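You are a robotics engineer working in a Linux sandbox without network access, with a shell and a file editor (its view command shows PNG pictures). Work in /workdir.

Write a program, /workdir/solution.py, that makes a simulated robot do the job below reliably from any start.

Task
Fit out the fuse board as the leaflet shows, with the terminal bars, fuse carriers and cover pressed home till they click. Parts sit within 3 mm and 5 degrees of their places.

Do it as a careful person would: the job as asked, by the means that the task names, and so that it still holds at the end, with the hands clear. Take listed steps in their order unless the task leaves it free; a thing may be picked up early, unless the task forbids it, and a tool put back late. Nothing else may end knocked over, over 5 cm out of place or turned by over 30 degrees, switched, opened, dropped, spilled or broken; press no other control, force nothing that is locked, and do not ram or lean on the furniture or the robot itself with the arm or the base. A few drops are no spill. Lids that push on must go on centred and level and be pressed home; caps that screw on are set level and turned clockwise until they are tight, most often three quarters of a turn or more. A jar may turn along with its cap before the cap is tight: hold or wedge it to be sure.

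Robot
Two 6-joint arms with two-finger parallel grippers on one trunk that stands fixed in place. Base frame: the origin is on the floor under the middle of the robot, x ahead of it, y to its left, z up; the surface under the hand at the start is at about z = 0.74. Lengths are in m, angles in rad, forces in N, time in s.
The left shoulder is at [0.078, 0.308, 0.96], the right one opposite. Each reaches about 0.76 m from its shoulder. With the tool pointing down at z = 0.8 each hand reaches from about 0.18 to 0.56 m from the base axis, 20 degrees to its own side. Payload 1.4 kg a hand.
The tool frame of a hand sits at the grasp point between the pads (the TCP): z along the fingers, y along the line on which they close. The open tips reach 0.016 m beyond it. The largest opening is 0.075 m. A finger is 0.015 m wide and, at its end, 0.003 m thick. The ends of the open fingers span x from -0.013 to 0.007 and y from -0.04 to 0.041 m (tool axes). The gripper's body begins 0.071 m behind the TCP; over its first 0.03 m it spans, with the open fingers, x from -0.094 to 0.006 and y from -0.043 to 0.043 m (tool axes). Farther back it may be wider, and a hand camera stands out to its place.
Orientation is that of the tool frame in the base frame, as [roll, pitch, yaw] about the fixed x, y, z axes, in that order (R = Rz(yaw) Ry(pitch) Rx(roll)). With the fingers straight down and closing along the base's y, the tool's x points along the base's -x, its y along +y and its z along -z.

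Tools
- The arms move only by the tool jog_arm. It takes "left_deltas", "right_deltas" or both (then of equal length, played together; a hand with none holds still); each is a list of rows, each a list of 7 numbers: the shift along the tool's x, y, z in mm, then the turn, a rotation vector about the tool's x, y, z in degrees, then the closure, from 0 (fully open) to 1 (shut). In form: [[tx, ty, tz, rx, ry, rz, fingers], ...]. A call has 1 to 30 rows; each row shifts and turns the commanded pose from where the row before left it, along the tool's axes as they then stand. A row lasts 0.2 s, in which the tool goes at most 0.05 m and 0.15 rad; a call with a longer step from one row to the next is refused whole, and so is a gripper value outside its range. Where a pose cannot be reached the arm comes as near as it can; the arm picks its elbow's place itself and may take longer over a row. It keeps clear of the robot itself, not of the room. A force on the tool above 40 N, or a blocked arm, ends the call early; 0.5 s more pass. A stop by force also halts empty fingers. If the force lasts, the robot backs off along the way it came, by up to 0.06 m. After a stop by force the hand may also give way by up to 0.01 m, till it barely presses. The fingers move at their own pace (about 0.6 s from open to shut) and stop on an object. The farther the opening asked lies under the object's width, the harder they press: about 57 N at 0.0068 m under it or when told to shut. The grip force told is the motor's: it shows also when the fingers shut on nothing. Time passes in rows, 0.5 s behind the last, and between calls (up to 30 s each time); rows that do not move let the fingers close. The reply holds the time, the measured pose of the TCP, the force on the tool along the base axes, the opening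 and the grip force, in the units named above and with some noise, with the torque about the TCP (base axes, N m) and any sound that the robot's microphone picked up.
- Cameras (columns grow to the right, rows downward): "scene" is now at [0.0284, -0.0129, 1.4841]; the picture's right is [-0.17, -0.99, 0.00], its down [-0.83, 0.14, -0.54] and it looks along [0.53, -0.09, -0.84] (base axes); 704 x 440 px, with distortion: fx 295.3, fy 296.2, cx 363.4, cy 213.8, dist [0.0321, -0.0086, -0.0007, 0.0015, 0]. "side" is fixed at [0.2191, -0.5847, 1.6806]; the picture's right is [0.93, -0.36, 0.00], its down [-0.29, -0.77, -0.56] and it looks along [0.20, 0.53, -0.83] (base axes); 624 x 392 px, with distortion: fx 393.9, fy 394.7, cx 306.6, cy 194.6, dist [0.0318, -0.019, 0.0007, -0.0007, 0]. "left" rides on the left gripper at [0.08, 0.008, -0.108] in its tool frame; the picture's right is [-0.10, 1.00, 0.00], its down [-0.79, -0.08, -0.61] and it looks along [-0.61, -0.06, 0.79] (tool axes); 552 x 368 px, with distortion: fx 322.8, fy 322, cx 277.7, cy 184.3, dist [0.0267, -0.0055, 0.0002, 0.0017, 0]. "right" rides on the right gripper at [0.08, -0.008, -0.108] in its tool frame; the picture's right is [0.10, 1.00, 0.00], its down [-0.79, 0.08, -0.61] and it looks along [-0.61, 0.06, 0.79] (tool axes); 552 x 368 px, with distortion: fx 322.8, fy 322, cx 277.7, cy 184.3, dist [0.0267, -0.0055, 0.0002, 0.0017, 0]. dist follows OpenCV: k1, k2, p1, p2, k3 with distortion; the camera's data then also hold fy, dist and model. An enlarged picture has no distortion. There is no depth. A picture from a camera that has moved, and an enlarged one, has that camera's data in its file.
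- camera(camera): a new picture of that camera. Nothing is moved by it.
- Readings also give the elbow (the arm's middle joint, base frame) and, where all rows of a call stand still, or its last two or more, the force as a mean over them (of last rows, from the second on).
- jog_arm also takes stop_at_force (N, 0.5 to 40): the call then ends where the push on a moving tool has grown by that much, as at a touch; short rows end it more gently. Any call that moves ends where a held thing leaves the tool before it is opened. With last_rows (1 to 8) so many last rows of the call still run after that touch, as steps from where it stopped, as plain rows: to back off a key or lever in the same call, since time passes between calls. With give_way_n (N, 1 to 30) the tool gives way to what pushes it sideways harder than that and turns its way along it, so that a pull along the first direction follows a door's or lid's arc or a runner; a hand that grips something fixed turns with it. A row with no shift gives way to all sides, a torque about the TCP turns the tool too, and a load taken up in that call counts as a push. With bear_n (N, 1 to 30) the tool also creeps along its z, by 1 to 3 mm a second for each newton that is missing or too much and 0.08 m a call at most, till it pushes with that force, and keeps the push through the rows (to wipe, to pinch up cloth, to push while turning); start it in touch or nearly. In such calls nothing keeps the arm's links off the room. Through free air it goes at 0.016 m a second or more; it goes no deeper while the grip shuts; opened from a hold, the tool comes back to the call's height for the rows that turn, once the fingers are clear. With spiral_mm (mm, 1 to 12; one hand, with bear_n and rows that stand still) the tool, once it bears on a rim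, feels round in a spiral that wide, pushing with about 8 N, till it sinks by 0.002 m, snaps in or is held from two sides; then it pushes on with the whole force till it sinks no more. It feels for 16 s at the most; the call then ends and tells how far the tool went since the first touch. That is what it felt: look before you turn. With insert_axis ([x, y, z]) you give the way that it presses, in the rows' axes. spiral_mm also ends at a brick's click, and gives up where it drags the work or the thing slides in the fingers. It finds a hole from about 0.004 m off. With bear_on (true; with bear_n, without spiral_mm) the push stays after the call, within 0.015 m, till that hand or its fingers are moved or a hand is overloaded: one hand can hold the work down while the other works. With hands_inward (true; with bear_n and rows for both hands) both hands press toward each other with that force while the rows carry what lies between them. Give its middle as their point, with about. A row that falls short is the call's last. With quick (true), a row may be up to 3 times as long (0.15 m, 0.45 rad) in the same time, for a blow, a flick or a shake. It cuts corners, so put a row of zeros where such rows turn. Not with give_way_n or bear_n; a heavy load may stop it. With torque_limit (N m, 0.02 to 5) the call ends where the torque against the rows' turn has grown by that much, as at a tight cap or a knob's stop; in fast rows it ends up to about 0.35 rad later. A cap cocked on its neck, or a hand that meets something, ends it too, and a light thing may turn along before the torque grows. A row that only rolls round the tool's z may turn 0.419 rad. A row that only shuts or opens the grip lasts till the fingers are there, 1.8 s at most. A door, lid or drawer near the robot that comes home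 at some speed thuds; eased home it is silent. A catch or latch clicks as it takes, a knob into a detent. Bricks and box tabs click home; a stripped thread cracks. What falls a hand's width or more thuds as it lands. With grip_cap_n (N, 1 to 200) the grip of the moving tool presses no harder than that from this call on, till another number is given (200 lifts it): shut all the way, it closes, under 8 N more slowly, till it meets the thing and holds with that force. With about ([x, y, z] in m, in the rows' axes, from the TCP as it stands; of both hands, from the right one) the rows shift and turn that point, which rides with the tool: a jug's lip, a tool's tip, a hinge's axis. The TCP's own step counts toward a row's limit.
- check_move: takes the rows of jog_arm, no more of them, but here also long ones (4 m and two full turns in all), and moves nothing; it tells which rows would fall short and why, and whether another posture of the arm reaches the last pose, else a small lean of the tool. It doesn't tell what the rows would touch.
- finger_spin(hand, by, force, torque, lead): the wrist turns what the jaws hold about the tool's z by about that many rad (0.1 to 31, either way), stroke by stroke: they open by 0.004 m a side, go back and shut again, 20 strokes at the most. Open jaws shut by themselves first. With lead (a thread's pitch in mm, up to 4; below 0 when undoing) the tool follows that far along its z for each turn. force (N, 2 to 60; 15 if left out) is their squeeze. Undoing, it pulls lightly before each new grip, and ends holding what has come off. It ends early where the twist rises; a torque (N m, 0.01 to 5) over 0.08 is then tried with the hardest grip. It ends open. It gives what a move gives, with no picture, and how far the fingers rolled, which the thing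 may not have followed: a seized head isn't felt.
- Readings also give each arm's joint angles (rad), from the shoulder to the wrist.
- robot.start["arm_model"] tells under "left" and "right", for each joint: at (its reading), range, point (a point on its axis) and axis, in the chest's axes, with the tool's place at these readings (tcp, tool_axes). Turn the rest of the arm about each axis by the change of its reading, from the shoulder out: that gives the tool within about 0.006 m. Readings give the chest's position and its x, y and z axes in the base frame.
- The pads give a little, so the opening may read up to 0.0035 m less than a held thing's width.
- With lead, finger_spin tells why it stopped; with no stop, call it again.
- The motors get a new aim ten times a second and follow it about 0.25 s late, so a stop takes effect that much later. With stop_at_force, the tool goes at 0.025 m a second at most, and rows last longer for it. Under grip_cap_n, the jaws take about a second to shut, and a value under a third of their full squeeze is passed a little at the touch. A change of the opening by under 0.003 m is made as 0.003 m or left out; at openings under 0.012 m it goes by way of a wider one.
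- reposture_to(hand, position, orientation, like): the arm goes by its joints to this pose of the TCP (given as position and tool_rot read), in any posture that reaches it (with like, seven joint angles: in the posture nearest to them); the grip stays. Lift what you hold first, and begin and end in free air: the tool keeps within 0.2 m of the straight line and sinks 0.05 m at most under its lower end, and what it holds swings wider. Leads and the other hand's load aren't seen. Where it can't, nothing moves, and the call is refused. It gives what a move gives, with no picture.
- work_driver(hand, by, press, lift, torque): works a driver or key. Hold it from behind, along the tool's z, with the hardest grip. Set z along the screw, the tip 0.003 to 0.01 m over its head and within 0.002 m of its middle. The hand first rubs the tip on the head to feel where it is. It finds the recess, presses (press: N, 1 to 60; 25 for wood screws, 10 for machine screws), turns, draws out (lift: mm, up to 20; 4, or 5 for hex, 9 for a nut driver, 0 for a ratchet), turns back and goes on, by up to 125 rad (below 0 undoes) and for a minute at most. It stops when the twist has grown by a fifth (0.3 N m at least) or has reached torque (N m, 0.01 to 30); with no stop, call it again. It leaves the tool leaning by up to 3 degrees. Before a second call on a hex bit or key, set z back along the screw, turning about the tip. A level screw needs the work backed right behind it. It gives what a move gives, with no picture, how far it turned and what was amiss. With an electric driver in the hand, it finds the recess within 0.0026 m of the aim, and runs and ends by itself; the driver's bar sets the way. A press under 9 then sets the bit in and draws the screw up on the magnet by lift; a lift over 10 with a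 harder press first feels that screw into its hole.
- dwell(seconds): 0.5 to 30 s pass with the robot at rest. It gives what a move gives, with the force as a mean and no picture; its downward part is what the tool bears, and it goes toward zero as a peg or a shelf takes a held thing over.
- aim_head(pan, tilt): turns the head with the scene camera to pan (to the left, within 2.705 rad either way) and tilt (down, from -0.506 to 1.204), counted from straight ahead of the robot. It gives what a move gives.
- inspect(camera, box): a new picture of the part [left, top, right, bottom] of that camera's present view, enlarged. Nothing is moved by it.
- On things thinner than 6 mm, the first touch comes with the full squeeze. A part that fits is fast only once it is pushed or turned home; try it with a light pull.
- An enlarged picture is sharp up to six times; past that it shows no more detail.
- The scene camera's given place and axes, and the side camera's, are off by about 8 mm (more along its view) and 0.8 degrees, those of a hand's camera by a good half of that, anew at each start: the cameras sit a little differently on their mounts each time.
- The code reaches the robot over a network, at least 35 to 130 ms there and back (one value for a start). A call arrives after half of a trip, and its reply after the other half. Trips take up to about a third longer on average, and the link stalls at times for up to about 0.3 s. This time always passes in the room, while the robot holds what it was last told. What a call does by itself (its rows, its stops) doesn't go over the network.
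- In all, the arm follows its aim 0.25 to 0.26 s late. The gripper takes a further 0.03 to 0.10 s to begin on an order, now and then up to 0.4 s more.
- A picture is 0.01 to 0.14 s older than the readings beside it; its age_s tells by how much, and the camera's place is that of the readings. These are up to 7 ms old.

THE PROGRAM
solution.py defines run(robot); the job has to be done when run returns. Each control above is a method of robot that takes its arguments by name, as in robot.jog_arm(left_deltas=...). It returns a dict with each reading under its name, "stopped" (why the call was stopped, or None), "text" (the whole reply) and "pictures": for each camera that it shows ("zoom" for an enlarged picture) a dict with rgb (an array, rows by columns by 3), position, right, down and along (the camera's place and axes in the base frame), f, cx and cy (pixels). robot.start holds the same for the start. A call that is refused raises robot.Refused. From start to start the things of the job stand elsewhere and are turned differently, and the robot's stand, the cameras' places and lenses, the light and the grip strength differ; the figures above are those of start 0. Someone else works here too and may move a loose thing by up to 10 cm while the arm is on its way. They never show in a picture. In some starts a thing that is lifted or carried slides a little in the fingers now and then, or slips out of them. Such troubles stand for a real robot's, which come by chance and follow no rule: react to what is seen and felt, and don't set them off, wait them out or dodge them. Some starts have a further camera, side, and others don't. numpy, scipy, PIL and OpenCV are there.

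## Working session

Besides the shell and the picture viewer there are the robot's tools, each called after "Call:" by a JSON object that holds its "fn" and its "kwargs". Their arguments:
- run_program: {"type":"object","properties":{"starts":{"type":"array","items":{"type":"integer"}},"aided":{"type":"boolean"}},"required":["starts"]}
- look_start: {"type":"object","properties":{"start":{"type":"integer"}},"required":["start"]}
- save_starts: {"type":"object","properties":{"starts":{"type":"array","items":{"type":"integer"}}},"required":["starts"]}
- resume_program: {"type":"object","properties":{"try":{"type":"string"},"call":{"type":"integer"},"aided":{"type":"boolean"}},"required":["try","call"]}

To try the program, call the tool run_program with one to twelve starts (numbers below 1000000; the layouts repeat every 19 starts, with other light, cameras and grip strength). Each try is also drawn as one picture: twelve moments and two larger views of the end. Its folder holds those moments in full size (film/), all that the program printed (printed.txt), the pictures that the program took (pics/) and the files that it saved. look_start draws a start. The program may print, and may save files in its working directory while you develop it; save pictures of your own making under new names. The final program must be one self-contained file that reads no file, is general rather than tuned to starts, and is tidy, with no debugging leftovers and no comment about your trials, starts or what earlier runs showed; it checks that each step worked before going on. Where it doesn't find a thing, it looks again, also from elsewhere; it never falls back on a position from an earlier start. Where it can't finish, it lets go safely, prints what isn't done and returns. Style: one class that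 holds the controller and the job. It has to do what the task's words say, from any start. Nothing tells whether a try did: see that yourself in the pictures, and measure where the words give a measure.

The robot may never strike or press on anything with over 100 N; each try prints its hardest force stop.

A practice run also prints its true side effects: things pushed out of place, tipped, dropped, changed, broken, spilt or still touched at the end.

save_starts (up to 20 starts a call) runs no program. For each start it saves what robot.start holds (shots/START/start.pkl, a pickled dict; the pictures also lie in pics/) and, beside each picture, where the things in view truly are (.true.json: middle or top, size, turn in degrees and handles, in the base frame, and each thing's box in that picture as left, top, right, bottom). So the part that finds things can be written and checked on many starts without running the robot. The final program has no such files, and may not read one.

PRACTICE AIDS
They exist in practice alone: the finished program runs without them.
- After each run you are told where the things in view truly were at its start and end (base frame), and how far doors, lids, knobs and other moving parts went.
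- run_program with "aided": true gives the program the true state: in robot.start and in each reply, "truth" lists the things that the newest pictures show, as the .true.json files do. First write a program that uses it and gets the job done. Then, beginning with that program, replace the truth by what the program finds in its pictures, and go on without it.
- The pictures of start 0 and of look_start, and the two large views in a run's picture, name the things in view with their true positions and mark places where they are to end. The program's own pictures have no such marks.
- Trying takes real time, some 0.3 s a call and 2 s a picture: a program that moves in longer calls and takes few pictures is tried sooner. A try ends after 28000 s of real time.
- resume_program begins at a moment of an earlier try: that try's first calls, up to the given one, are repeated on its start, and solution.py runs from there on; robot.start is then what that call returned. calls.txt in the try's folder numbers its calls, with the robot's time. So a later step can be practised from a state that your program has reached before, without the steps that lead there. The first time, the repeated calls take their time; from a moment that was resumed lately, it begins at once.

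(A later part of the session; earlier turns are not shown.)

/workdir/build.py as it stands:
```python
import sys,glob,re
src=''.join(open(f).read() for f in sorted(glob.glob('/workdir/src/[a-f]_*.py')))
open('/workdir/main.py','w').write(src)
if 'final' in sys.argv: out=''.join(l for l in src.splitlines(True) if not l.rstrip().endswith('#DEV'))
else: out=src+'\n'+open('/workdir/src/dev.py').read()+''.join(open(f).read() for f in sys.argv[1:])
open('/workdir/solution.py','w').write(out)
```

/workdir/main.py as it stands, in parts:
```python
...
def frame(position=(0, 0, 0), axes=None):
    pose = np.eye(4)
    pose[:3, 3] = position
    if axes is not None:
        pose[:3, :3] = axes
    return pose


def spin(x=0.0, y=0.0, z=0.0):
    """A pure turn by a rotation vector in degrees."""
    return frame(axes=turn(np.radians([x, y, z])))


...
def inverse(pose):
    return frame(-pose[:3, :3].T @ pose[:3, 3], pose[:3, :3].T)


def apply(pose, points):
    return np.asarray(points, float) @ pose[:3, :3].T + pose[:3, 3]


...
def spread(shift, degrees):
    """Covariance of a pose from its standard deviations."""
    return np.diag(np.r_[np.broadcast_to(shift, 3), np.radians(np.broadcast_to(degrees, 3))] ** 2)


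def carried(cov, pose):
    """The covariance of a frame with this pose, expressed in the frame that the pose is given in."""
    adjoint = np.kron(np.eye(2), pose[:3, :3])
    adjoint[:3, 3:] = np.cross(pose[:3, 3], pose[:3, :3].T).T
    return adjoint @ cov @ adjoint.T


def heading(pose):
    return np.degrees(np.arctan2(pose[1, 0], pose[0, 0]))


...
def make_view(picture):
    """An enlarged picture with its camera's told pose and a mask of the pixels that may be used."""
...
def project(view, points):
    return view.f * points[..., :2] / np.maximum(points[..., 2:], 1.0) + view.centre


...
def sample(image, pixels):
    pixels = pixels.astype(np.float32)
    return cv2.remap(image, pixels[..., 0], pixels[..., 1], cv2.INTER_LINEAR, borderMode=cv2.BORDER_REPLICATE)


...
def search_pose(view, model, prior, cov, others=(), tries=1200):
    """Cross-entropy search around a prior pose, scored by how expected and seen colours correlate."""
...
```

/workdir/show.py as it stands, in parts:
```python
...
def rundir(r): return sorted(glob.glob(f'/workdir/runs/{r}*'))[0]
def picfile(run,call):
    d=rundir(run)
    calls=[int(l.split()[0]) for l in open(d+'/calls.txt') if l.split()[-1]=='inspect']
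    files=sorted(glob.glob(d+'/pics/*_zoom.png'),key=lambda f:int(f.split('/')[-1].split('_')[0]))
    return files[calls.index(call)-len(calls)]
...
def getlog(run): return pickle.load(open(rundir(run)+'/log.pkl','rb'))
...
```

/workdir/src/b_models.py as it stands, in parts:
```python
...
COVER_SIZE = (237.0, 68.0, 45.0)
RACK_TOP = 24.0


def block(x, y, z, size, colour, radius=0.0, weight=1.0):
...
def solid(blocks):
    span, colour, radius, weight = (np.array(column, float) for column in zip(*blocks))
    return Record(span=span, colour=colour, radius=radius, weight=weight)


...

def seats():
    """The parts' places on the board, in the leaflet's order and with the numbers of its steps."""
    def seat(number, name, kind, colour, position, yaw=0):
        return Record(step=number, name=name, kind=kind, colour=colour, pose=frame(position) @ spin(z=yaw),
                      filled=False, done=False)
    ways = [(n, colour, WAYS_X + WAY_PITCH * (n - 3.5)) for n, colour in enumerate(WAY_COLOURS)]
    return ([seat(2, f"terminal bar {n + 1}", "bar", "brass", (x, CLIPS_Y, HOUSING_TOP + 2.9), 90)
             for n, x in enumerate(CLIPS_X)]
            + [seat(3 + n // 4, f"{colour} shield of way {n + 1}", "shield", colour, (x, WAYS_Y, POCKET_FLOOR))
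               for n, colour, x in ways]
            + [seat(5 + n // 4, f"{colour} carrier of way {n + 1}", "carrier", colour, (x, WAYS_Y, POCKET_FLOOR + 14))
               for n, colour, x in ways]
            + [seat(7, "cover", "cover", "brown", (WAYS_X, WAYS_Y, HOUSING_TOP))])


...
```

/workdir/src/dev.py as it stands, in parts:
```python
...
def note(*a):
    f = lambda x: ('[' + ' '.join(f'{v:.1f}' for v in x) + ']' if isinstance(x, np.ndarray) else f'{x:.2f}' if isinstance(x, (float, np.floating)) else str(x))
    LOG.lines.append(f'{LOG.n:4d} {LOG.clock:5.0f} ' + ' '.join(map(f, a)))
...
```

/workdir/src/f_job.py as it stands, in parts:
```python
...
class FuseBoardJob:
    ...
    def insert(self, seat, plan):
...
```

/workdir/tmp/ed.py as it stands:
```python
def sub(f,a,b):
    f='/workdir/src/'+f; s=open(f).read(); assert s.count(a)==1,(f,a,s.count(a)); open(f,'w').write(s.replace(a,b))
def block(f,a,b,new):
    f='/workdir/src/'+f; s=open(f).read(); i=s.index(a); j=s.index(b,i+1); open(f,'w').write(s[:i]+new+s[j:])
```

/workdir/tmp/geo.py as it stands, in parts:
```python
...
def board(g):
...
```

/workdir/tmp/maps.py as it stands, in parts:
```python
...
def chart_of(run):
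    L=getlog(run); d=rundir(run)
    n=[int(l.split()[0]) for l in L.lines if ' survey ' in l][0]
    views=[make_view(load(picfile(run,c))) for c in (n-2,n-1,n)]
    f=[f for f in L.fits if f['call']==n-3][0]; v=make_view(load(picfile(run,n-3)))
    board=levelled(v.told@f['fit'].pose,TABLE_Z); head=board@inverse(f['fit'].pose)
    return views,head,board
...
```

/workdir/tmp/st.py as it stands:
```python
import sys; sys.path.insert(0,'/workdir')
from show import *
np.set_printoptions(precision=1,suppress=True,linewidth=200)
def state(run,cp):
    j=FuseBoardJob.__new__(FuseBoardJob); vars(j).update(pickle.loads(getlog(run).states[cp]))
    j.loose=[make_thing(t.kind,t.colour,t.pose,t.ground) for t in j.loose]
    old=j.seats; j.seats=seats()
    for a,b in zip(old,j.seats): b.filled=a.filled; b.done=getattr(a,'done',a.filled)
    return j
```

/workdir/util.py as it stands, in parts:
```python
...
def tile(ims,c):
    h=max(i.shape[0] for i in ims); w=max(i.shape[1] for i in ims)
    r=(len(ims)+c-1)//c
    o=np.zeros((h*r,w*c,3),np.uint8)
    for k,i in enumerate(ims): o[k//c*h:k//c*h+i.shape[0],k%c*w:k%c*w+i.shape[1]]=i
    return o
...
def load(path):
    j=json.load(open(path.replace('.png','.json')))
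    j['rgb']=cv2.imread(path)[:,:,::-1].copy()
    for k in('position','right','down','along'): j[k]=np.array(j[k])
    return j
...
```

Call:
{"fn": "run_program", "kwargs": {"starts": [38,39,40,41,42,43,44,45,46,47]}}

```text
start 38: the program ran to its end; ended at 79 s after 39 calls; force stops 0; side effects: none; picture: runs/027_start38/film.png
truly, at the start (base frame, m): green fuse shield middle [0.379, 0.273, 0.747], turned -100.0 degrees; red fuse shield middle [0.566, 0.333, 0.747], turned -104.0 degrees; white fuse shield middle [0.483, 0.4, 0.747], turned -65.0 degrees; blue fuse shield middle [0.379, 0.107, 0.747], turned -64.0 degrees; red fuse shield middle [0.527, 0.279, 0.747], turned -93.0 degrees; yellow fuse shield middle [0.382, 0.206, 0.747], turned -78.0 degrees; white fuse shield middle [0.483, 0.35, 0.747], turned -84.0 degrees; blue fuse shield middle [0.524, 0.22, 0.747], turned -96.0 degrees; green fuse carrier middle [0.429, -0.437, 0.767], turned -77.0 degrees; red fuse carrier middle [0.394, -0.285, 0.767], turned -77.0 degrees; white fuse carrier middle [0.484, -0.318, 0.767], turned -77.0 degrees; blue fuse carrier middle [0.418, -0.387, 0.767], turned -77.0 degrees; red fuse carrier middle [0.507, -0.419, 0.767], turned -77.0 degrees; yellow fuse carrier middle [0.472, -0.267, 0.767], turned -77.0 degrees; white fuse carrier middle [0.406, -0.336, 0.767], turned -77.0 degrees; blue fuse carrier middle [0.496, -0.369, 0.767], turned -77.0 degrees
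truly, at the end (base frame, m): green fuse shield middle [0.379, 0.273, 0.747], turned -100.0 degrees; red fuse shield middle [0.566, 0.333, 0.747], turned -104.0 degrees; white fuse shield middle [0.483, 0.4, 0.747], turned -65.0 degrees; blue fuse shield middle [0.379, 0.107, 0.747], turned -64.0 degrees; red fuse shield middle [0.527, 0.279, 0.747], turned -93.0 degrees; yellow fuse shield middle [0.382, 0.206, 0.747], turned -78.0 degrees; white fuse shield middle [0.483, 0.35, 0.747], turned -84.0 degrees; blue fuse shield middle [0.524, 0.22, 0.747], turned -96.0 degrees; green fuse carrier middle [0.429, -0.437, 0.767], turned -77.0 degrees; red fuse carrier middle [0.394, -0.285, 0.767], turned -77.0 degrees; white fuse carrier middle [0.484, -0.318, 0.767], turned -77.0 degrees; blue fuse carrier middle [0.418, -0.387, 0.767], turned -77.0 degrees; red fuse carrier middle [0.507, -0.419, 0.767], turned -77.0 degrees; yellow fuse carrier middle [0.472, -0.267, 0.767], turned -77.0 degrees; white fuse carrier middle [0.406, -0.336, 0.767], turned -77.0 degrees; blue fuse carrier middle [0.496, -0.369, 0.767], turned -77.0 degrees

start 39: the program ran to its end; ended at 81 s after 40 calls; force stops 0; side effects: none; picture: runs/027_start39/film.png
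truly, at the start (base frame, m): green fuse shield middle [0.368, 0.201, 0.747], turned -81.0 degrees; red fuse shield middle [0.545, 0.349, 0.747], turned -90.0 degrees; white fuse shield middle [0.436, 0.297, 0.747], turned -83.0 degrees; blue fuse shield middle [0.409, 0.144, 0.747], turned -102.0 degrees; red fuse shield middle [0.674, 0.167, 0.747], turned -88.0 degrees; yellow fuse shield middle [0.352, 0.286, 0.747], turned -118.0 degrees; white fuse shield middle [0.559, 0.44, 0.747], turned -86.0 degrees; blue fuse shield middle [0.565, 0.251, 0.747], turned -94.0 degrees; green fuse carrier middle [0.43, -0.413, 0.767], turned -84.0 degrees; red fuse carrier middle [0.415, -0.257, 0.767], turned -84.0 degrees; white fuse carrier middle [0.5, -0.301, 0.767], turned -84.0 degrees; blue fuse carrier middle [0.425, -0.361, 0.767], turned -84.0 degrees; red fuse carrier middle [0.51, -0.405, 0.767], turned -84.0 degrees; yellow fuse carrier middle [0.495, -0.25, 0.767], turned -84.0 degrees; white fuse carrier middle [0.42, -0.309, 0.767], turned -84.0 degrees; blue fuse carrier middle [0.505, -0.353, 0.767], turned -84.0 degrees
truly, at the end (base frame, m): green fuse shield middle [0.368, 0.201, 0.747], turned -81.0 degrees; red fuse shield middle [0.545, 0.349, 0.747], turned -90.0 degrees; white fuse shield middle [0.436, 0.297, 0.747], turned -83.0 degrees; blue fuse shield middle [0.409, 0.144, 0.747], turned -102.0 degrees; red fuse shield middle [0.674, 0.167, 0.747], turned -88.0 degrees; yellow fuse shield middle [0.352, 0.286, 0.747], turned -118.0 degrees; white fuse shield middle [0.559, 0.44, 0.747], turned -86.0 degrees; blue fuse shield middle [0.565, 0.251, 0.747], turned -94.0 degrees; green fuse carrier middle [0.43, -0.413, 0.767], turned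 -84.0 degrees; red fuse carrier middle [0.415, -0.257, 0.767], turned -84.0 degrees; white fuse carrier middle [0.5, -0.301, 0.767], turned -84.0 degrees; blue fuse carrier middle [0.425, -0.361, 0.767], turned -84.0 degrees; red fuse carrier middle [0.51, -0.405, 0.767], turned -84.0 degrees; yellow fuse carrier middle [0.495, -0.25, 0.767], turned -84.0 degrees; white fuse carrier middle [0.42, -0.309, 0.767], turned -84.0 degrees; blue fuse carrier middle [0.505, -0.353, 0.767], turned -84.0 degrees

start 40: the program ran to its end; ended at 76 s after 39 calls; force stops 0; side effects: none; picture: runs/027_start40/film.png
truly, at the start (base frame, m): green fuse shield middle [0.406, 0.278, 0.747], turned -82.0 degrees; red fuse shield middle [0.56, 0.331, 0.747], turned -93.0 degrees; white fuse shield middle [0.412, 0.402, 0.747], turned -92.0 degrees; blue fuse shield middle [0.402, 0.223, 0.747], turned -88.0 degrees; red fuse shield middle [0.5, 0.285, 0.747], turned -99.0 degrees; yellow fuse shield middle [0.378, 0.341, 0.747], turned -114.0 degrees; white fuse shield middle [0.54, 0.389, 0.747], turned -100.0 degrees; blue fuse shield middle [0.537, 0.22, 0.747], turned -88.0 degrees; green fuse carrier middle [0.388, -0.37, 0.767], turned -111.0 degrees; red fuse carrier middle [0.444, -0.224, 0.767], turned -111.0 degrees; white fuse carrier middle [0.5, -0.302, 0.767], turned -111.0 degrees; blue fuse carrier middle [0.407, -0.321, 0.767], turned -111.0 degrees; red fuse carrier middle [0.462, -0.399, 0.767], turned -111.0 degrees; yellow fuse carrier middle [0.519, -0.254, 0.767], turned -111.0 degrees; white fuse carrier middle [0.426, -0.273, 0.767], turned -111.0 degrees; blue fuse carrier middle [0.481, -0.35, 0.767], turned -111.0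 degrees
truly, at the end (base frame, m): green fuse shield middle [0.406, 0.278, 0.747], turned -82.0 degrees; red fuse shield middle [0.56, 0.331, 0.747], turned -93.0 degrees; white fuse shield middle [0.412, 0.402, 0.747], turned -92.0 degrees; blue fuse shield middle [0.402, 0.223, 0.747], turned -88.0 degrees; red fuse shield middle [0.5, 0.285, 0.747], turned -99.0 degrees; yellow fuse shield middle [0.378, 0.341, 0.747], turned -114.0 degrees; white fuse shield middle [0.54, 0.389, 0.747], turned -100.0 degrees; blue fuse shield middle [0.537, 0.22, 0.747], turned -88.0 degrees; green fuse carrier middle [0.388, -0.37, 0.767], turned -111.0 degrees; red fuse carrier middle [0.444, -0.224, 0.767], turned -111.0 degrees; white fuse carrier middle [0.5, -0.302, 0.767], turned -111.0 degrees; blue fuse carrier middle [0.407, -0.321, 0.767], turned -111.0 degrees; red fuse carrier middle [0.462, -0.399, 0.767], turned -111.0 degrees; yellow fuse carrier middle [0.519, -0.254, 0.767], turned -111.0 degrees; white fuse carrier middle [0.426, -0.273, 0.767], turned -111.0 degrees; blue fuse carrier middle [0.481, -0.35, 0.767], turned -111.0 degrees

start 41: the program ran to its end; ended at 75 s after 39 calls; force stops 0; side effects: none; picture: runs/027_start41/film.png
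truly, at the start (base frame, m): green fuse shield middle [0.391, 0.178, 0.747], turned -110.0 degrees; red fuse shield middle [0.48, 0.28, 0.747], turned -76.0 degrees; white fuse shield middle [0.456, 0.426, 0.747], turned -110.0 degrees; blue fuse shield middle [0.4, 0.233, 0.747], turned -93.0 degrees; red fuse shield middle [0.58, 0.292, 0.747], turned -75.0 degrees; yellow fuse shield middle [0.435, 0.346, 0.747], turned -66.0 degrees; white fuse shield middle [0.621, 0.382, 0.747], turned -122.0 degrees; blue fuse shield middle [0.579, 0.241, 0.747], turned -80.0 degrees; green fuse carrier middle [0.428, -0.414, 0.767], turned -72.0 degrees; red fuse carrier middle [0.379, -0.266, 0.767], turned -72.0 degrees; white fuse carrier middle [0.471, -0.29, 0.767], turned -72.0 degrees; blue fuse carrier middle [0.412, -0.365, 0.767], turned -72.0 degrees; red fuse carrier middle [0.504, -0.389, 0.767], turned -72.0 degrees; yellow fuse carrier middle [0.455, -0.241, 0.767], turned -72.0 degrees; white fuse carrier middle [0.396, -0.316, 0.767], turned -72.0 degrees; blue fuse carrier middle [0.488, -0.34, 0.767], turned -72.0 degrees
truly, at the end (base frame, m): green fuse shield middle [0.391, 0.178, 0.747], turned -110.0 degrees; red fuse shield middle [0.48, 0.28, 0.747], turned -76.0 degrees; white fuse shield middle [0.456, 0.426, 0.747], turned -110.0 degrees; blue fuse shield middle [0.4, 0.233, 0.747], turned -93.0 degrees; red fuse shield middle [0.58, 0.292, 0.747], turned -75.0 degrees; yellow fuse shield middle [0.435, 0.346, 0.747], turned -66.0 degrees; white fuse shield middle [0.621, 0.382, 0.747], turned -122.0 degrees; blue fuse shield middle [0.579, 0.241, 0.747], turned -80.0 degrees; green fuse carrier middle [0.428, -0.414, 0.767], turned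 -72.0 degrees; red fuse carrier middle [0.379, -0.266, 0.767], turned -72.0 degrees; white fuse carrier middle [0.471, -0.29, 0.767], turned -72.0 degrees; blue fuse carrier middle [0.412, -0.365, 0.767], turned -72.0 degrees; red fuse carrier middle [0.504, -0.389, 0.767], turned -72.0 degrees; yellow fuse carrier middle [0.455, -0.241, 0.767], turned -72.0 degrees; white fuse carrier middle [0.396, -0.316, 0.767], turned -72.0 degrees; blue fuse carrier middle [0.488, -0.34, 0.767], turned -72.0 degrees

start 42: the program ran to its end; ended at 79 s after 39 calls; force stops 0; side effects: none; picture: runs/027_start42/film.png
truly, at the start (base frame, m): green fuse shield middle [0.397, 0.244, 0.747], turned -80.0 degrees; red fuse shield middle [0.591, 0.338, 0.747], turned -69.0 degrees; white fuse shield middle [0.396, 0.338, 0.747], turned -107.0 degrees; blue fuse shield middle [0.345, 0.158, 0.747], turned -62.0 degrees; red fuse shield middle [0.475, 0.255, 0.747], turned -88.0 degrees; yellow fuse shield middle [0.485, 0.298, 0.747], turned -91.0 degrees; white fuse shield middle [0.678, 0.357, 0.747], turned -72.0 degrees; blue fuse shield middle [0.439, 0.189, 0.747], turned -57.0 degrees; green fuse carrier middle [0.459, -0.413, 0.767], turned -92.0 degrees; red fuse carrier middle [0.464, -0.257, 0.767], turned -92.0 degrees; white fuse carrier middle [0.542, -0.312, 0.767], turned -92.0 degrees; blue fuse carrier middle [0.46, -0.361, 0.767], turned -92.0 degrees; red fuse carrier middle [0.538, -0.416, 0.767], turned -92.0 degrees; yellow fuse carrier middle [0.544, -0.26, 0.767], turned -92.0 degrees; white fuse carrier middle [0.462, -0.309, 0.767], turned -92.0 degrees; blue fuse carrier middle [0.54, -0.364, 0.767], turned -92.0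 degrees
truly, at the end (base frame, m): green fuse shield middle [0.397, 0.244, 0.747], turned -80.0 degrees; red fuse shield middle [0.591, 0.338, 0.747], turned -69.0 degrees; white fuse shield middle [0.396, 0.338, 0.747], turned -107.0 degrees; blue fuse shield middle [0.345, 0.158, 0.747], turned -62.0 degrees; red fuse shield middle [0.475, 0.255, 0.747], turned -88.0 degrees; yellow fuse shield middle [0.485, 0.298, 0.747], turned -91.0 degrees; white fuse shield middle [0.678, 0.357, 0.747], turned -72.0 degrees; blue fuse shield middle [0.439, 0.189, 0.747], turned -57.0 degrees; green fuse carrier middle [0.459, -0.413, 0.767], turned -92.0 degrees; red fuse carrier middle [0.464, -0.257, 0.767], turned -92.0 degrees; white fuse carrier middle [0.542, -0.312, 0.767], turned -92.0 degrees; blue fuse carrier middle [0.46, -0.361, 0.767], turned -92.0 degrees; red fuse carrier middle [0.538, -0.416, 0.767], turned -92.0 degrees; yellow fuse carrier middle [0.544, -0.26, 0.767], turned -92.0 degrees; white fuse carrier middle [0.462, -0.309, 0.767], turned -92.0 degrees; blue fuse carrier middle [0.54, -0.364, 0.767], turned -92.0 degrees

start 43: the program ran to its end; ended at 83 s after 39 calls; force stops 0; side effects: none; picture: runs/027_start43/film.png
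truly, at the start (base frame, m): green fuse shield middle [0.36, 0.224, 0.747], turned -67.0 degrees; red fuse shield middle [0.466, 0.296, 0.747], turned -81.0 degrees; white fuse shield middle [0.478, 0.437, 0.747], turned -97.0 degrees; blue fuse shield middle [0.446, 0.242, 0.747], turned -82.0 degrees; red fuse shield middle [0.562, 0.322, 0.747], turned -85.0 degrees; yellow fuse shield middle [0.485, 0.383, 0.747], turned -82.0 degrees; white fuse shield middle [0.575, 0.416, 0.747], turned -89.0 degrees; blue fuse shield middle [0.537, 0.221, 0.747], turned -77.0 degrees; green fuse carrier middle [0.399, -0.423, 0.767], turned -88.0 degrees; red fuse carrier middle [0.392, -0.267, 0.767], turned -88.0 degrees; white fuse carrier middle [0.474, -0.316, 0.767], turned -88.0 degrees; blue fuse carrier middle [0.397, -0.371, 0.767], turned -88.0 degrees; red fuse carrier middle [0.479, -0.42, 0.767], turned -88.0 degrees; yellow fuse carrier middle [0.472, -0.264, 0.767], turned -88.0 degrees; white fuse carrier middle [0.394, -0.319, 0.767], turned -88.0 degrees; blue fuse carrier middle [0.477, -0.368, 0.767], turned -88.0 degrees
truly, at the end (base frame, m): green fuse shield middle [0.36, 0.224, 0.747], turned -67.0 degrees; red fuse shield middle [0.466, 0.296, 0.747], turned -81.0 degrees; white fuse shield middle [0.478, 0.437, 0.747], turned -97.0 degrees; blue fuse shield middle [0.446, 0.242, 0.747], turned -82.0 degrees; red fuse shield middle [0.562, 0.322, 0.747], turned -85.0 degrees; yellow fuse shield middle [0.485, 0.383, 0.747], turned -82.0 degrees; white fuse shield middle [0.575, 0.416, 0.747], turned -89.0 degrees; blue fuse shield middle [0.537, 0.221, 0.747], turned -77.0 degrees; green fuse carrier middle [0.399, -0.423, 0.767], turned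 -88.0 degrees; red fuse carrier middle [0.392, -0.267, 0.767], turned -88.0 degrees; white fuse carrier middle [0.474, -0.316, 0.767], turned -88.0 degrees; blue fuse carrier middle [0.397, -0.371, 0.767], turned -88.0 degrees; red fuse carrier middle [0.479, -0.42, 0.767], turned -88.0 degrees; yellow fuse carrier middle [0.472, -0.264, 0.767], turned -88.0 degrees; white fuse carrier middle [0.394, -0.319, 0.767], turned -88.0 degrees; blue fuse carrier middle [0.477, -0.368, 0.767], turned -88.0 degrees

start 44: the program ran to its end; ended at 78 s after 39 calls; force stops 0; side effects: none; picture: runs/027_start44/film.png
truly, at the start (base frame, m): green fuse shield middle [0.388, 0.202, 0.747], turned -64.0 degrees; red fuse shield middle [0.604, 0.342, 0.747], turned -94.0 degrees; white fuse shield middle [0.474, 0.411, 0.747], turned -91.0 degrees; blue fuse shield middle [0.483, 0.258, 0.747], turned -69.0 degrees; red fuse shield middle [0.561, 0.282, 0.747], turned -96.0 degrees; yellow fuse shield middle [0.372, 0.31, 0.747], turned -76.0 degrees; white fuse shield middle [0.556, 0.42, 0.747], turned -106.0 degrees; blue fuse shield middle [0.588, 0.229, 0.747], turned -77.0 degrees; green fuse carrier middle [0.526, -0.442, 0.767], turned -60.0 degrees; red fuse carrier middle [0.448, -0.307, 0.767], turned -60.0 degrees; white fuse carrier middle [0.543, -0.312, 0.767], turned -60.0 degrees; blue fuse carrier middle [0.5, -0.397, 0.767], turned -60.0 degrees; red fuse carrier middle [0.595, -0.402, 0.767], turned -60.0 degrees; yellow fuse carrier middle [0.517, -0.267, 0.767], turned -60.0 degrees; white fuse carrier middle [0.474, -0.352, 0.767], turned -60.0 degrees; blue fuse carrier middle [0.569, -0.357, 0.767], turned -60.0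 degrees
truly, at the end (base frame, m): green fuse shield middle [0.388, 0.202, 0.747], turned -64.0 degrees; red fuse shield middle [0.604, 0.342, 0.747], turned -94.0 degrees; white fuse shield middle [0.474, 0.411, 0.747], turned -91.0 degrees; blue fuse shield middle [0.483, 0.258, 0.747], turned -69.0 degrees; red fuse shield middle [0.561, 0.282, 0.747], turned -96.0 degrees; yellow fuse shield middle [0.372, 0.31, 0.747], turned -76.0 degrees; white fuse shield middle [0.556, 0.42, 0.747], turned -106.0 degrees; blue fuse shield middle [0.588, 0.229, 0.747], turned -77.0 degrees; green fuse carrier middle [0.526, -0.442, 0.767], turned -60.0 degrees; red fuse carrier middle [0.448, -0.307, 0.767], turned -60.0 degrees; white fuse carrier middle [0.543, -0.312, 0.767], turned -60.0 degrees; blue fuse carrier middle [0.5, -0.397, 0.767], turned -60.0 degrees; red fuse carrier middle [0.595, -0.402, 0.767], turned -60.0 degrees; yellow fuse carrier middle [0.517, -0.267, 0.767], turned -60.0 degrees; white fuse carrier middle [0.474, -0.352, 0.767], turned -60.0 degrees; blue fuse carrier middle [0.569, -0.357, 0.767], turned -60.0 degrees

start 45: the program ran to its end; ended at 82 s after 39 calls; force stops 0; side effects: none; picture: runs/027_start45/film.png
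truly, at the start (base frame, m): green fuse shield middle [0.4, 0.253, 0.747], turned -104.0 degrees; red fuse shield middle [0.544, 0.335, 0.747], turned -82.0 degrees; white fuse shield middle [0.536, 0.441, 0.747], turned -111.0 degrees; blue fuse shield middle [0.475, 0.239, 0.747], turned -112.0 degrees; red fuse shield middle [0.553, 0.288, 0.747], turned -90.0 degrees; yellow fuse shield middle [0.391, 0.349, 0.747], turned -72.0 degrees; white fuse shield middle [0.471, 0.369, 0.747], turned -70.0 degrees; blue fuse shield middle [0.559, 0.237, 0.747], turned -90.0 degrees; green fuse carrier middle [0.462, -0.404, 0.767], turned -76.0 degrees; red fuse carrier middle [0.426, -0.252, 0.767], turned -76.0 degrees; white fuse carrier middle [0.516, -0.284, 0.767], turned -76.0 degrees; blue fuse carrier middle [0.45, -0.353, 0.767], turned -76.0 degrees; red fuse carrier middle [0.54, -0.385, 0.767], turned -76.0 degrees; yellow fuse carrier middle [0.503, -0.233, 0.767], turned -76.0 degrees; white fuse carrier middle [0.438, -0.303, 0.767], turned -76.0 degrees; blue fuse carrier middle [0.528, -0.334, 0.767], turned -76.0 degrees
truly, at the end (base frame, m): green fuse shield middle [0.4, 0.253, 0.747], turned -104.0 degrees; red fuse shield middle [0.544, 0.335, 0.747], turned -82.0 degrees; white fuse shield middle [0.536, 0.441, 0.747], turned -111.0 degrees; blue fuse shield middle [0.475, 0.239, 0.747], turned -112.0 degrees; red fuse shield middle [0.553, 0.288, 0.747], turned -90.0 degrees; yellow fuse shield middle [0.391, 0.349, 0.747], turned -72.0 degrees; white fuse shield middle [0.471, 0.369, 0.747], turned -70.0 degrees; blue fuse shield middle [0.559, 0.237, 0.747], turned -90.0 degrees; green fuse carrier middle [0.462, -0.404, 0.767],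 turned -76.0 degrees; red fuse carrier middle [0.426, -0.252, 0.767], turned -76.0 degrees; white fuse carrier middle [0.516, -0.284, 0.767], turned -76.0 degrees; blue fuse carrier middle [0.45, -0.353, 0.767], turned -76.0 degrees; red fuse carrier middle [0.54, -0.385, 0.767], turned -76.0 degrees; yellow fuse carrier middle [0.503, -0.233, 0.767], turned -76.0 degrees; white fuse carrier middle [0.438, -0.303, 0.767], turned -76.0 degrees; blue fuse carrier middle [0.528, -0.334, 0.767], turned -76.0 degrees

start 46: the program ran to its end; ended at 79 s after 39 calls; force stops 0; side effects: none; picture: runs/027_start46/film.png
truly, at the start (base frame, m): green fuse shield middle [0.393, 0.3, 0.747], turned -81.0 degrees; red fuse shield middle [0.553, 0.339, 0.747], turned -87.0 degrees; white fuse shield middle [0.408, 0.395, 0.747], turned -75.0 degrees; blue fuse shield middle [0.403, 0.117, 0.747], turned -92.0 degrees; red fuse shield middle [0.479, 0.255, 0.747], turned -76.0 degrees; yellow fuse shield middle [0.48, 0.38, 0.747], turned -94.0 degrees; white fuse shield middle [0.541, 0.427, 0.747], turned -105.0 degrees; blue fuse shield middle [0.553, 0.235, 0.747], turned -103.0 degrees; green fuse carrier middle [0.488, -0.386, 0.767], turned -85.0 degrees; red fuse carrier middle [0.476, -0.231, 0.767], turned -85.0 degrees; white fuse carrier middle [0.56, -0.276, 0.767], turned -85.0 degrees; blue fuse carrier middle [0.484, -0.334, 0.767], turned -85.0 degrees; red fuse carrier middle [0.568, -0.38, 0.767], turned -85.0 degrees; yellow fuse carrier middle [0.555, -0.224, 0.767], turned -85.0 degrees; white fuse carrier middle [0.48, -0.282, 0.767], turned -85.0 degrees; blue fuse carrier middle [0.564, -0.328, 0.767], turned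 -85.0 degrees
truly, at the end (base frame, m): green fuse shield middle [0.393, 0.3, 0.747], turned -81.0 degrees; red fuse shield middle [0.553, 0.339, 0.747], turned -87.0 degrees; white fuse shield middle [0.408, 0.395, 0.747], turned -75.0 degrees; blue fuse shield middle [0.403, 0.117, 0.747], turned -92.0 degrees; red fuse shield middle [0.479, 0.255, 0.747], turned -76.0 degrees; yellow fuse shield middle [0.48, 0.38, 0.747], turned -94.0 degrees; white fuse shield middle [0.541, 0.427, 0.747], turned -105.0 degrees; blue fuse shield middle [0.553, 0.235, 0.747], turned -103.0 degrees; green fuse carrier middle [0.488, -0.386, 0.767], turned -85.0 degrees; red fuse carrier middle [0.476, -0.231, 0.767], turned -85.0 degrees; white fuse carrier middle [0.56, -0.276, 0.767], turned -85.0 degrees; blue fuse carrier middle [0.484, -0.334, 0.767], turned -85.0 degrees; red fuse carrier middle [0.568, -0.38, 0.767], turned -85.0 degrees; yellow fuse carrier middle [0.555, -0.224, 0.767], turned -85.0 degrees; white fuse carrier middle [0.48, -0.282, 0.767], turned -85.0 degrees; blue fuse carrier middle [0.564, -0.328, 0.767], turned -85.0 degrees

start 47: the program ran to its end; ended at 79 s after 39 calls; force stops 0; side effects: none; picture: runs/027_start47/film.png
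truly, at the start (base frame, m): green fuse shield middle [0.437, 0.285, 0.747], turned -84.0 degrees; red fuse shield middle [0.592, 0.341, 0.747], turned -78.0 degrees; white fuse shield middle [0.405, 0.413, 0.747], turned -85.0 degrees; blue fuse shield middle [0.407, 0.146, 0.747], turned -99.0 degrees; red fuse shield middle [0.469, 0.234, 0.747], turned -77.0 degrees; yellow fuse shield middle [0.463, 0.34, 0.747], turned -76.0 degrees; white fuse shield middle [0.519, 0.441, 0.747], turned -78.0 degrees; blue fuse shield middle [0.573, 0.229, 0.747], turned -104.0 degrees; green fuse carrier middle [0.398, -0.415, 0.767], turned -103.0 degrees; red fuse carrier middle [0.433, -0.263, 0.767], turned -103.0 degrees; white fuse carrier middle [0.499, -0.332, 0.767], turned -103.0 degrees; blue fuse carrier middle [0.41, -0.365, 0.767], turned -103.0 degrees; red fuse carrier middle [0.476, -0.433, 0.767], turned -103.0 degrees; yellow fuse carrier middle [0.511, -0.281, 0.767], turned -103.0 degrees; white fuse carrier middle [0.421, -0.314, 0.767], turned -103.0 degrees; blue fuse carrier middle [0.488, -0.382, 0.767], turned -103.0 degrees
truly, at the end (base frame, m): green fuse shield middle [0.437, 0.285, 0.747], turned -84.0 degrees; red fuse shield middle [0.592, 0.341, 0.747], turned -78.0 degrees; white fuse shield middle [0.405, 0.413, 0.747], turned -85.0 degrees; blue fuse shield middle [0.407, 0.146, 0.747], turned -99.0 degrees; red fuse shield middle [0.469, 0.234, 0.747], turned -77.0 degrees; yellow fuse shield middle [0.463, 0.34, 0.747], turned -76.0 degrees; white fuse shield middle [0.519, 0.441, 0.747], turned -78.0 degrees; blue fuse shield middle [0.573, 0.229, 0.747], turned -104.0 degrees; green fuse carrier middle [0.398, -0.415,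 0.767], turned -103.0 degrees; red fuse carrier middle [0.433, -0.263, 0.767], turned -103.0 degrees; white fuse carrier middle [0.499, -0.332, 0.767], turned -103.0 degrees; blue fuse carrier middle [0.41, -0.365, 0.767], turned -103.0 degrees; red fuse carrier middle [0.476, -0.433, 0.767], turned -103.0 degrees; yellow fuse carrier middle [0.511, -0.281, 0.767], turned -103.0 degrees; white fuse carrier middle [0.421, -0.314, 0.767], turned -103.0 degrees; blue fuse carrier middle [0.488, -0.382, 0.767], turned -103.0 degrees
```

```bash
cd /workdir; for d in runs/027_*; do echo $d $(grep -E "survey|eye" $d/notes.txt | awk '{print $3,$4,$5,$6,$NF}' | tr '\n' ' ') $(grep " board " $d/notes.txt | awk '{print $4"/"$5}' | tr '\n' ' '); done; python3 - <<'E'
import sys; sys.path.insert(0,'tmp')
from st import *
import glob
ims=[]
for d in sorted(glob.glob('runs/027*')):
    f=sorted(glob.glob(d+'/pics/*_zoom.png'),key=lambda f:int(f.split('/')[-1].split('_')[0]))[-1]
    im=cv2.imread(f); ims.append(cv2.resize(im,None,fx=.6,fy=.6,interpolation=cv2.INTER_AREA))
h=max(i.shape[0] for i in ims); w=max(i.shape[1] for i in ims)
cv2.imwrite('tmp/a.png',tile([cv2.copyMakeBorder(i,0,h-i.shape[0],0,w-i.shape[1],0) for i in ims],3))
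E
```

```text
runs/027_start38 eye [0.9 4.5 -1.7 0.04 eye [5.0 -4.4 -8.2 0.14 survey 19 of 19 19 0.85/0.77 0.81/0.72 0.92/0.81 0.88/0.69 0.80/0.70 0.87/0.81
runs/027_start39 eye [2.8 0.2 1.0 0.02 eye [-3.7 4.8 4.6 0.09 survey 19 of 19 19 0.90/0.78 0.84/0.64 0.92/0.74 0.89/0.79 0.82/0.67 0.88/0.83
runs/027_start40 eye [1.0 -0.9 -7.9 0.09 eye [-1.8 2.1 4.5 0.04 survey 19 of 19 19 0.89/0.79 0.84/0.69 0.91/0.77 0.86/0.82 0.74/0.70 0.84/0.87
runs/027_start41 eye [-5.2 1.6 3.7 0.08 eye [-2.4 2.0 1.3 0.02 survey 19 of 19 19 0.83/0.70 0.72/0.68 0.92/0.77 0.90/0.73 0.81/0.60 0.89/0.77
runs/027_start42 eye [-1.7 4.1 -0.5 0.03 eye [-1.1 9.7 0.1 0.16 survey 19 of 19 19 0.82/0.54 0.79/0.59 0.91/0.77 0.87/0.79 0.84/0.61 0.90/0.87
runs/027_start43 eye [-1.1 1.2 1.2 0.01 eye [3.2 -2.9 -1.7 0.05 survey 19 of 19 19 0.91/0.76 0.85/0.66 0.92/0.80 0.88/0.71 0.79/0.60 0.85/0.79
runs/027_start44 eye [3.1 -2.9 -3.4 0.04 eye [-0.3 -4.8 -6.4 0.08 survey 19 of 19 19 0.89/0.73 0.81/0.63 0.93/0.72 0.90/0.71 0.82/0.66 0.88/0.80
runs/027_start45 eye [-4.4 0.4 8.9 0.15 eye [1.9 -2.4 -5.1 0.06 survey 19 of 19 19 0.86/0.77 0.83/0.64 0.92/0.77 0.88/0.81 0.74/0.63 0.83/0.81
runs/027_start46 eye [1.9 -5.6 -1.2 0.08 eye [-3.5 4.2 0.1 0.07 survey 19 of 19 19 0.89/0.66 0.78/0.55 0.93/0.73 0.87/0.80 0.83/0.61 0.86/0.78
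runs/027_start47 eye [-7.7 4.4 7.6 0.18 eye [-5.5 0.9 -1.9 0.04 survey 19 of 19 19 0.89/0.78 0.85/0.62 0.92/0.75 0.91/0.78 0.86/0.63 0.89/0.86
```

View /workdir/tmp/a.png

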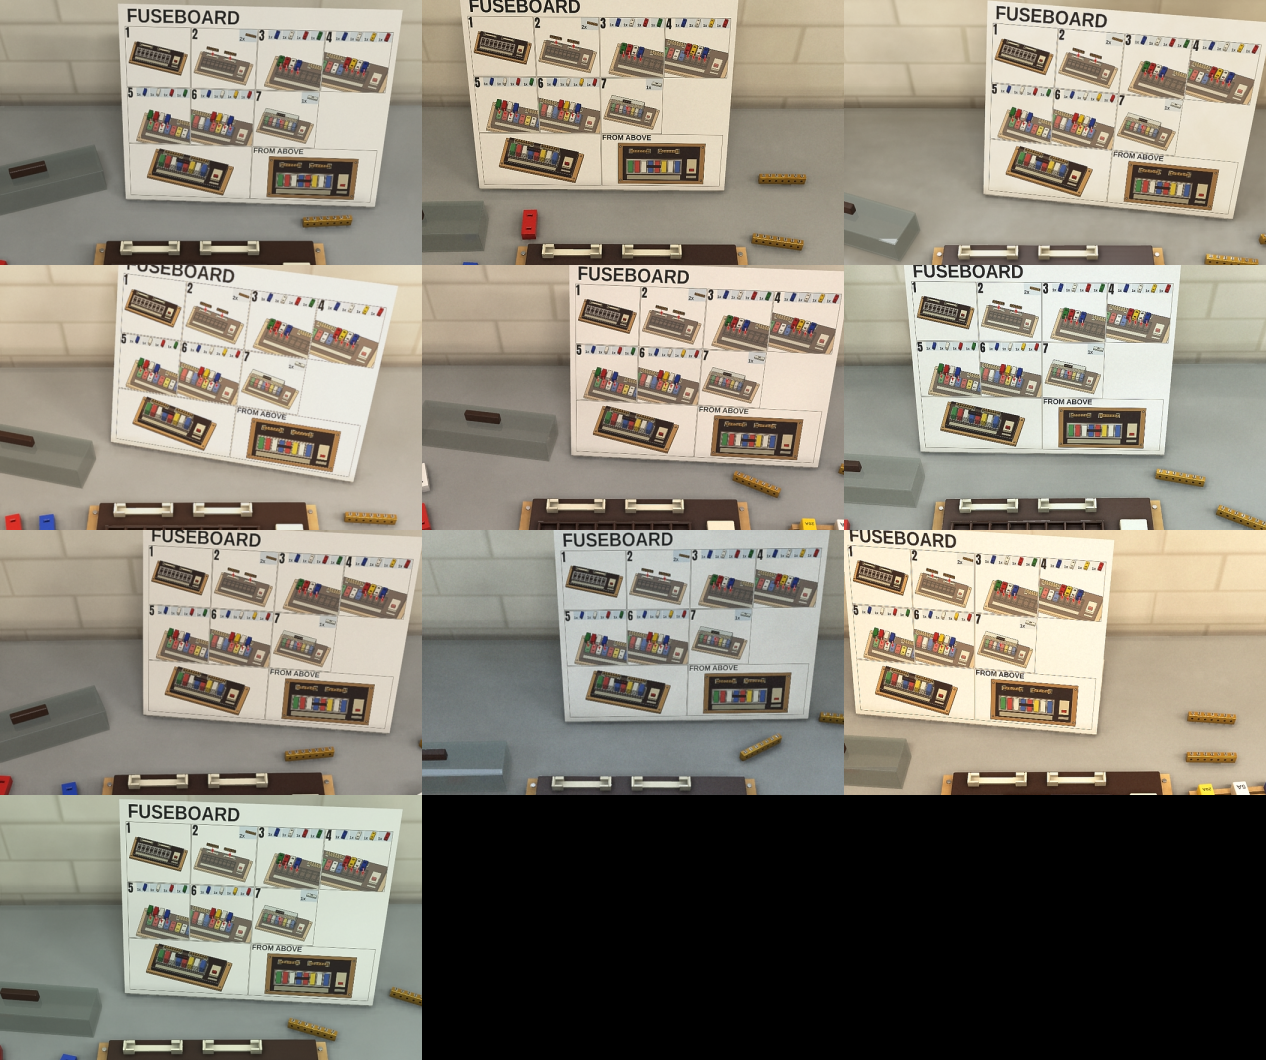

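```bash
cd /workdir && python3 - <<'E'
import sys; sys.path.insert(0,'tmp')
from st import *
import glob
def lastview(run):
    f=sorted(glob.glob(rundir(run)+'/pics/*_zoom.png'),key=lambda f:int(f.split('/')[-1].split('_')[0]))[-1]
    return make_view(load(f))
def job_of(run): return state(run,max(getlog(run).states))
for run,px in (('027_start38',[(125,199),(375,207),(402,11),(118,4)]),('027_start47',[(125,994-795),(374,1006-795),(402,810-795),(120,800-795)])):
    j=job_of(run); v=lastview(run); px=np.array(px)/.6
    def res(p):
        pose=frame((p[0],p[1],740+p[6]))@spin(z=p[2])@spin(x=p[3]); w,h=p[4:6]
        return np.r_[(project(v,apply(inverse(j.head)@pose,[(-w/2,0,0),(w/2,0,0),(w/2,h,0),(-w/2,h,0)]))-px).ravel(),p[6]]
    r=least_squares(res,[750,0,-90,70,420,300,0]); print(r.x,r.cost,j.board[:2,3])
    p=r.x; pose=frame((p[0],p[1],740+p[6]))@spin(z=p[2])@spin(x=p[3]); w,h=p[4:6]
x,y=np.meshgrid(np.arange(-230,230,.5),np.arange(h+20,-20,-.5))
im=sample(v.rgb,project(v,apply(inverse(j.head)@pose,np.dstack([x,y,0*x]))))[...,::-1].astype(np.uint8).copy()
for a in range(-200,201,50): cv2.line(im,((a+230)*2,im.shape[0]-12),((a+230)*2,im.shape[0]),(0,0,255)); cv2.putText(im,str(a),((a+230)*2,im.shape[0]-14),0,.4,(0,0,255))
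for a in range(0,400,50): cv2.line(im,(0,int(h+20-a)*2),(12,int(h+20-a)*2),(0,0,255)); cv2.putText(im,str(a),(14,int(h+20-a)*2),0,.4,(0,0,255))
cv2.imwrite('tmp/a.png',im)
E
```

```text
[723.3 -66.4 -92.7  58.6 423.3 301.2  -0. ] 0.20914025241020004 [542.8   0.7]
[718.9 -61.8 -93.7  57.9 424.  301.8  -0. ] 0.2813448225763182 [533.7  -0.6]
```

View /workdir/tmp/a.png

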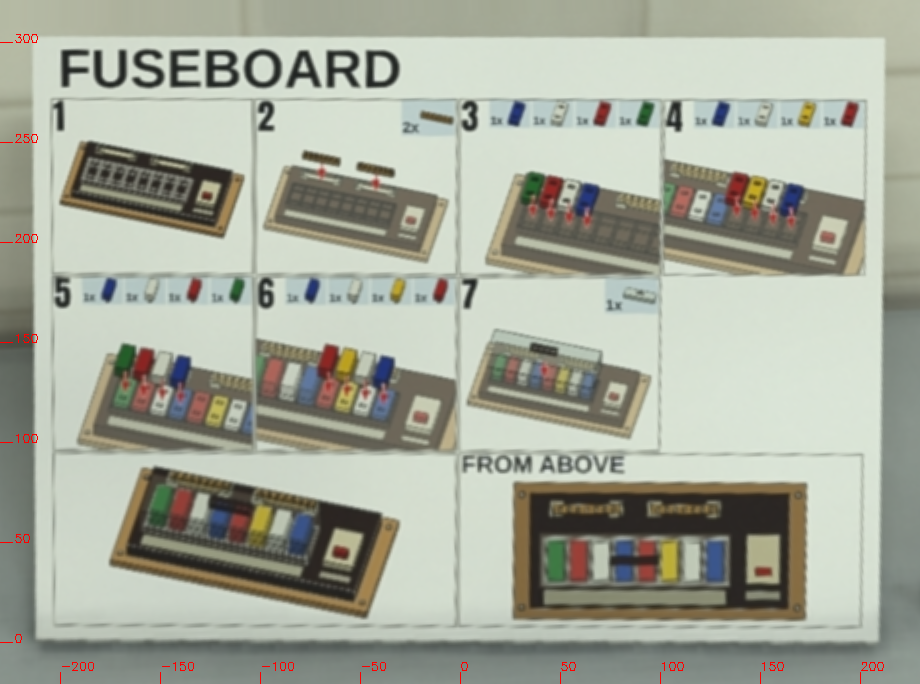

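```bash
cd /workdir && python3 - <<'E'
import sys; sys.path.insert(0,'tmp')
from ed import *
sub('b_models.py','''def seats():''','''def leaflet_blocks():
    """The leaflet lying flat, from the middle of its lower edge, with its largest patches of print."""
    patches = ((100, 44, 146, 68), (-103, 49, 125, 50), (-154, 227, 80, 32), (-60, 122, 300, 36), (115, 207, 170, 42))
    return [block(0, 150.5, -3, (423, 301, 3), "paper"),
            *(block(x, y, 0, (width, height, 0.1), "housing" if n < 3 else "table", weight=float(n == 0))
              for n, (x, y, width, height) in enumerate(patches))]


def seats():''')
sub('b_models.py','RACK_TOP = 24.0\n','RACK_TOP = 24.0\nLEAFLET_SLOPE = 58.3\n')
open('src/d_find.py','a').write('''def find_leaflet(view, camera, board):
    """The leaflet that leans behind the board, as a model with its pose, or None."""
    model, slope = solid(leaflet_blocks()), spin(x=LEAFLET_SLOPE)
    doubt = carried(spread((45, 30, 1), (0.5, 0.2, 6)), inverse(slope))
    fits = [search_pose(view, model, inverse(camera) @ board @ frame((x, y, 0)) @ slope, doubt, tries=500)
            for x, y in product((-70, 0, 70), (180, 250))]
    pose, match = search_pose(view, model, max(fits, key=lambda fit: fit[1])[0], doubt / 16)
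    note('leaflet', match, (camera @ pose)[:3, 3], heading(camera @ pose)) #DEV
    return (model, camera @ pose) if match > 0.5 else None


''')
E
python3 build.py; cat > tmp/leaf.py <<'E'
import sys; sys.path.insert(0,'/workdir/tmp')
from st import *
import glob,main,time
main.note=lambda *a:print(*a)
ims=[]
for d in sorted(glob.glob('runs/027*'))+sorted(glob.glob('runs/026_start2[0234]')):
    run=d.split('/')[1]; L=getlog(run)
    from maps import chart_of
    try: views,head,board=chart_of(run)
    except Exception: continue
    n=[int(l.split()[0]) for l in L.lines if ' survey ' in l][0]
    v=make_view(load(picfile(run,n-4))); t=time.time()
    r=find_leaflet(v,head,board)
    im=cv2.resize(v.rgb[...,::-1].astype(np.uint8),None,fx=1.5,fy=1.5)
    if r:
        px=project(v,apply(inverse(head)@r[1],[(-211.5,0,0),(211.5,0,0),(211.5,301,0),(-211.5,301,0)]))
        cv2.polylines(im,[np.round(px*1.5+.25).astype(np.int32)],True,(0,0,255))
    ims.append(im[30:260,380:690])
print(time.time()-t)
cv2.imwrite('tmp/a.png',tile(ims,4))
E
python3 tmp/leaf.py
```

```text
leaflet 0.6612663 [727.  -65.9 740.3] -92.92229804114994
leaflet 0.66269684 [757.1  53.7 740.3] -91.23356556285718
leaflet 0.7226302 [718.6 -82.5 740.4] -97.11516409344104
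leaflet 0.64964443 [742.6 -30.1 740.2] -102.14459166193672
leaflet 0.6849665 [ 743.8 -104.   740.1] -95.02342860499262
leaflet 0.68353873 [759.9  22.9 740.2] -91.22549239167947
leaflet 0.66455215 [746.7 -88.3 740.2] -97.26430763564957
leaflet 0.6384514 [759.5 -93.  740.2] -89.57967963742759
leaflet 0.6683627 [749.3 135.5 740.1] -97.24521778020767
leaflet 0.70194197 [724.6 -58.3 740.2] -94.31226577011171
leaflet 0.63250256 [770.1  59.3 740.1] -89.52709250680215
leaflet 0.69680834 [740.3 -42.7 740.4] -102.88628538943875
leaflet 0.6259147 [ 723.6 -107.2  740.1] -94.96074713381884
leaflet 0.63442975 [756.3  16.4 739.9] -91.44541419997735
2.04312801361084
```

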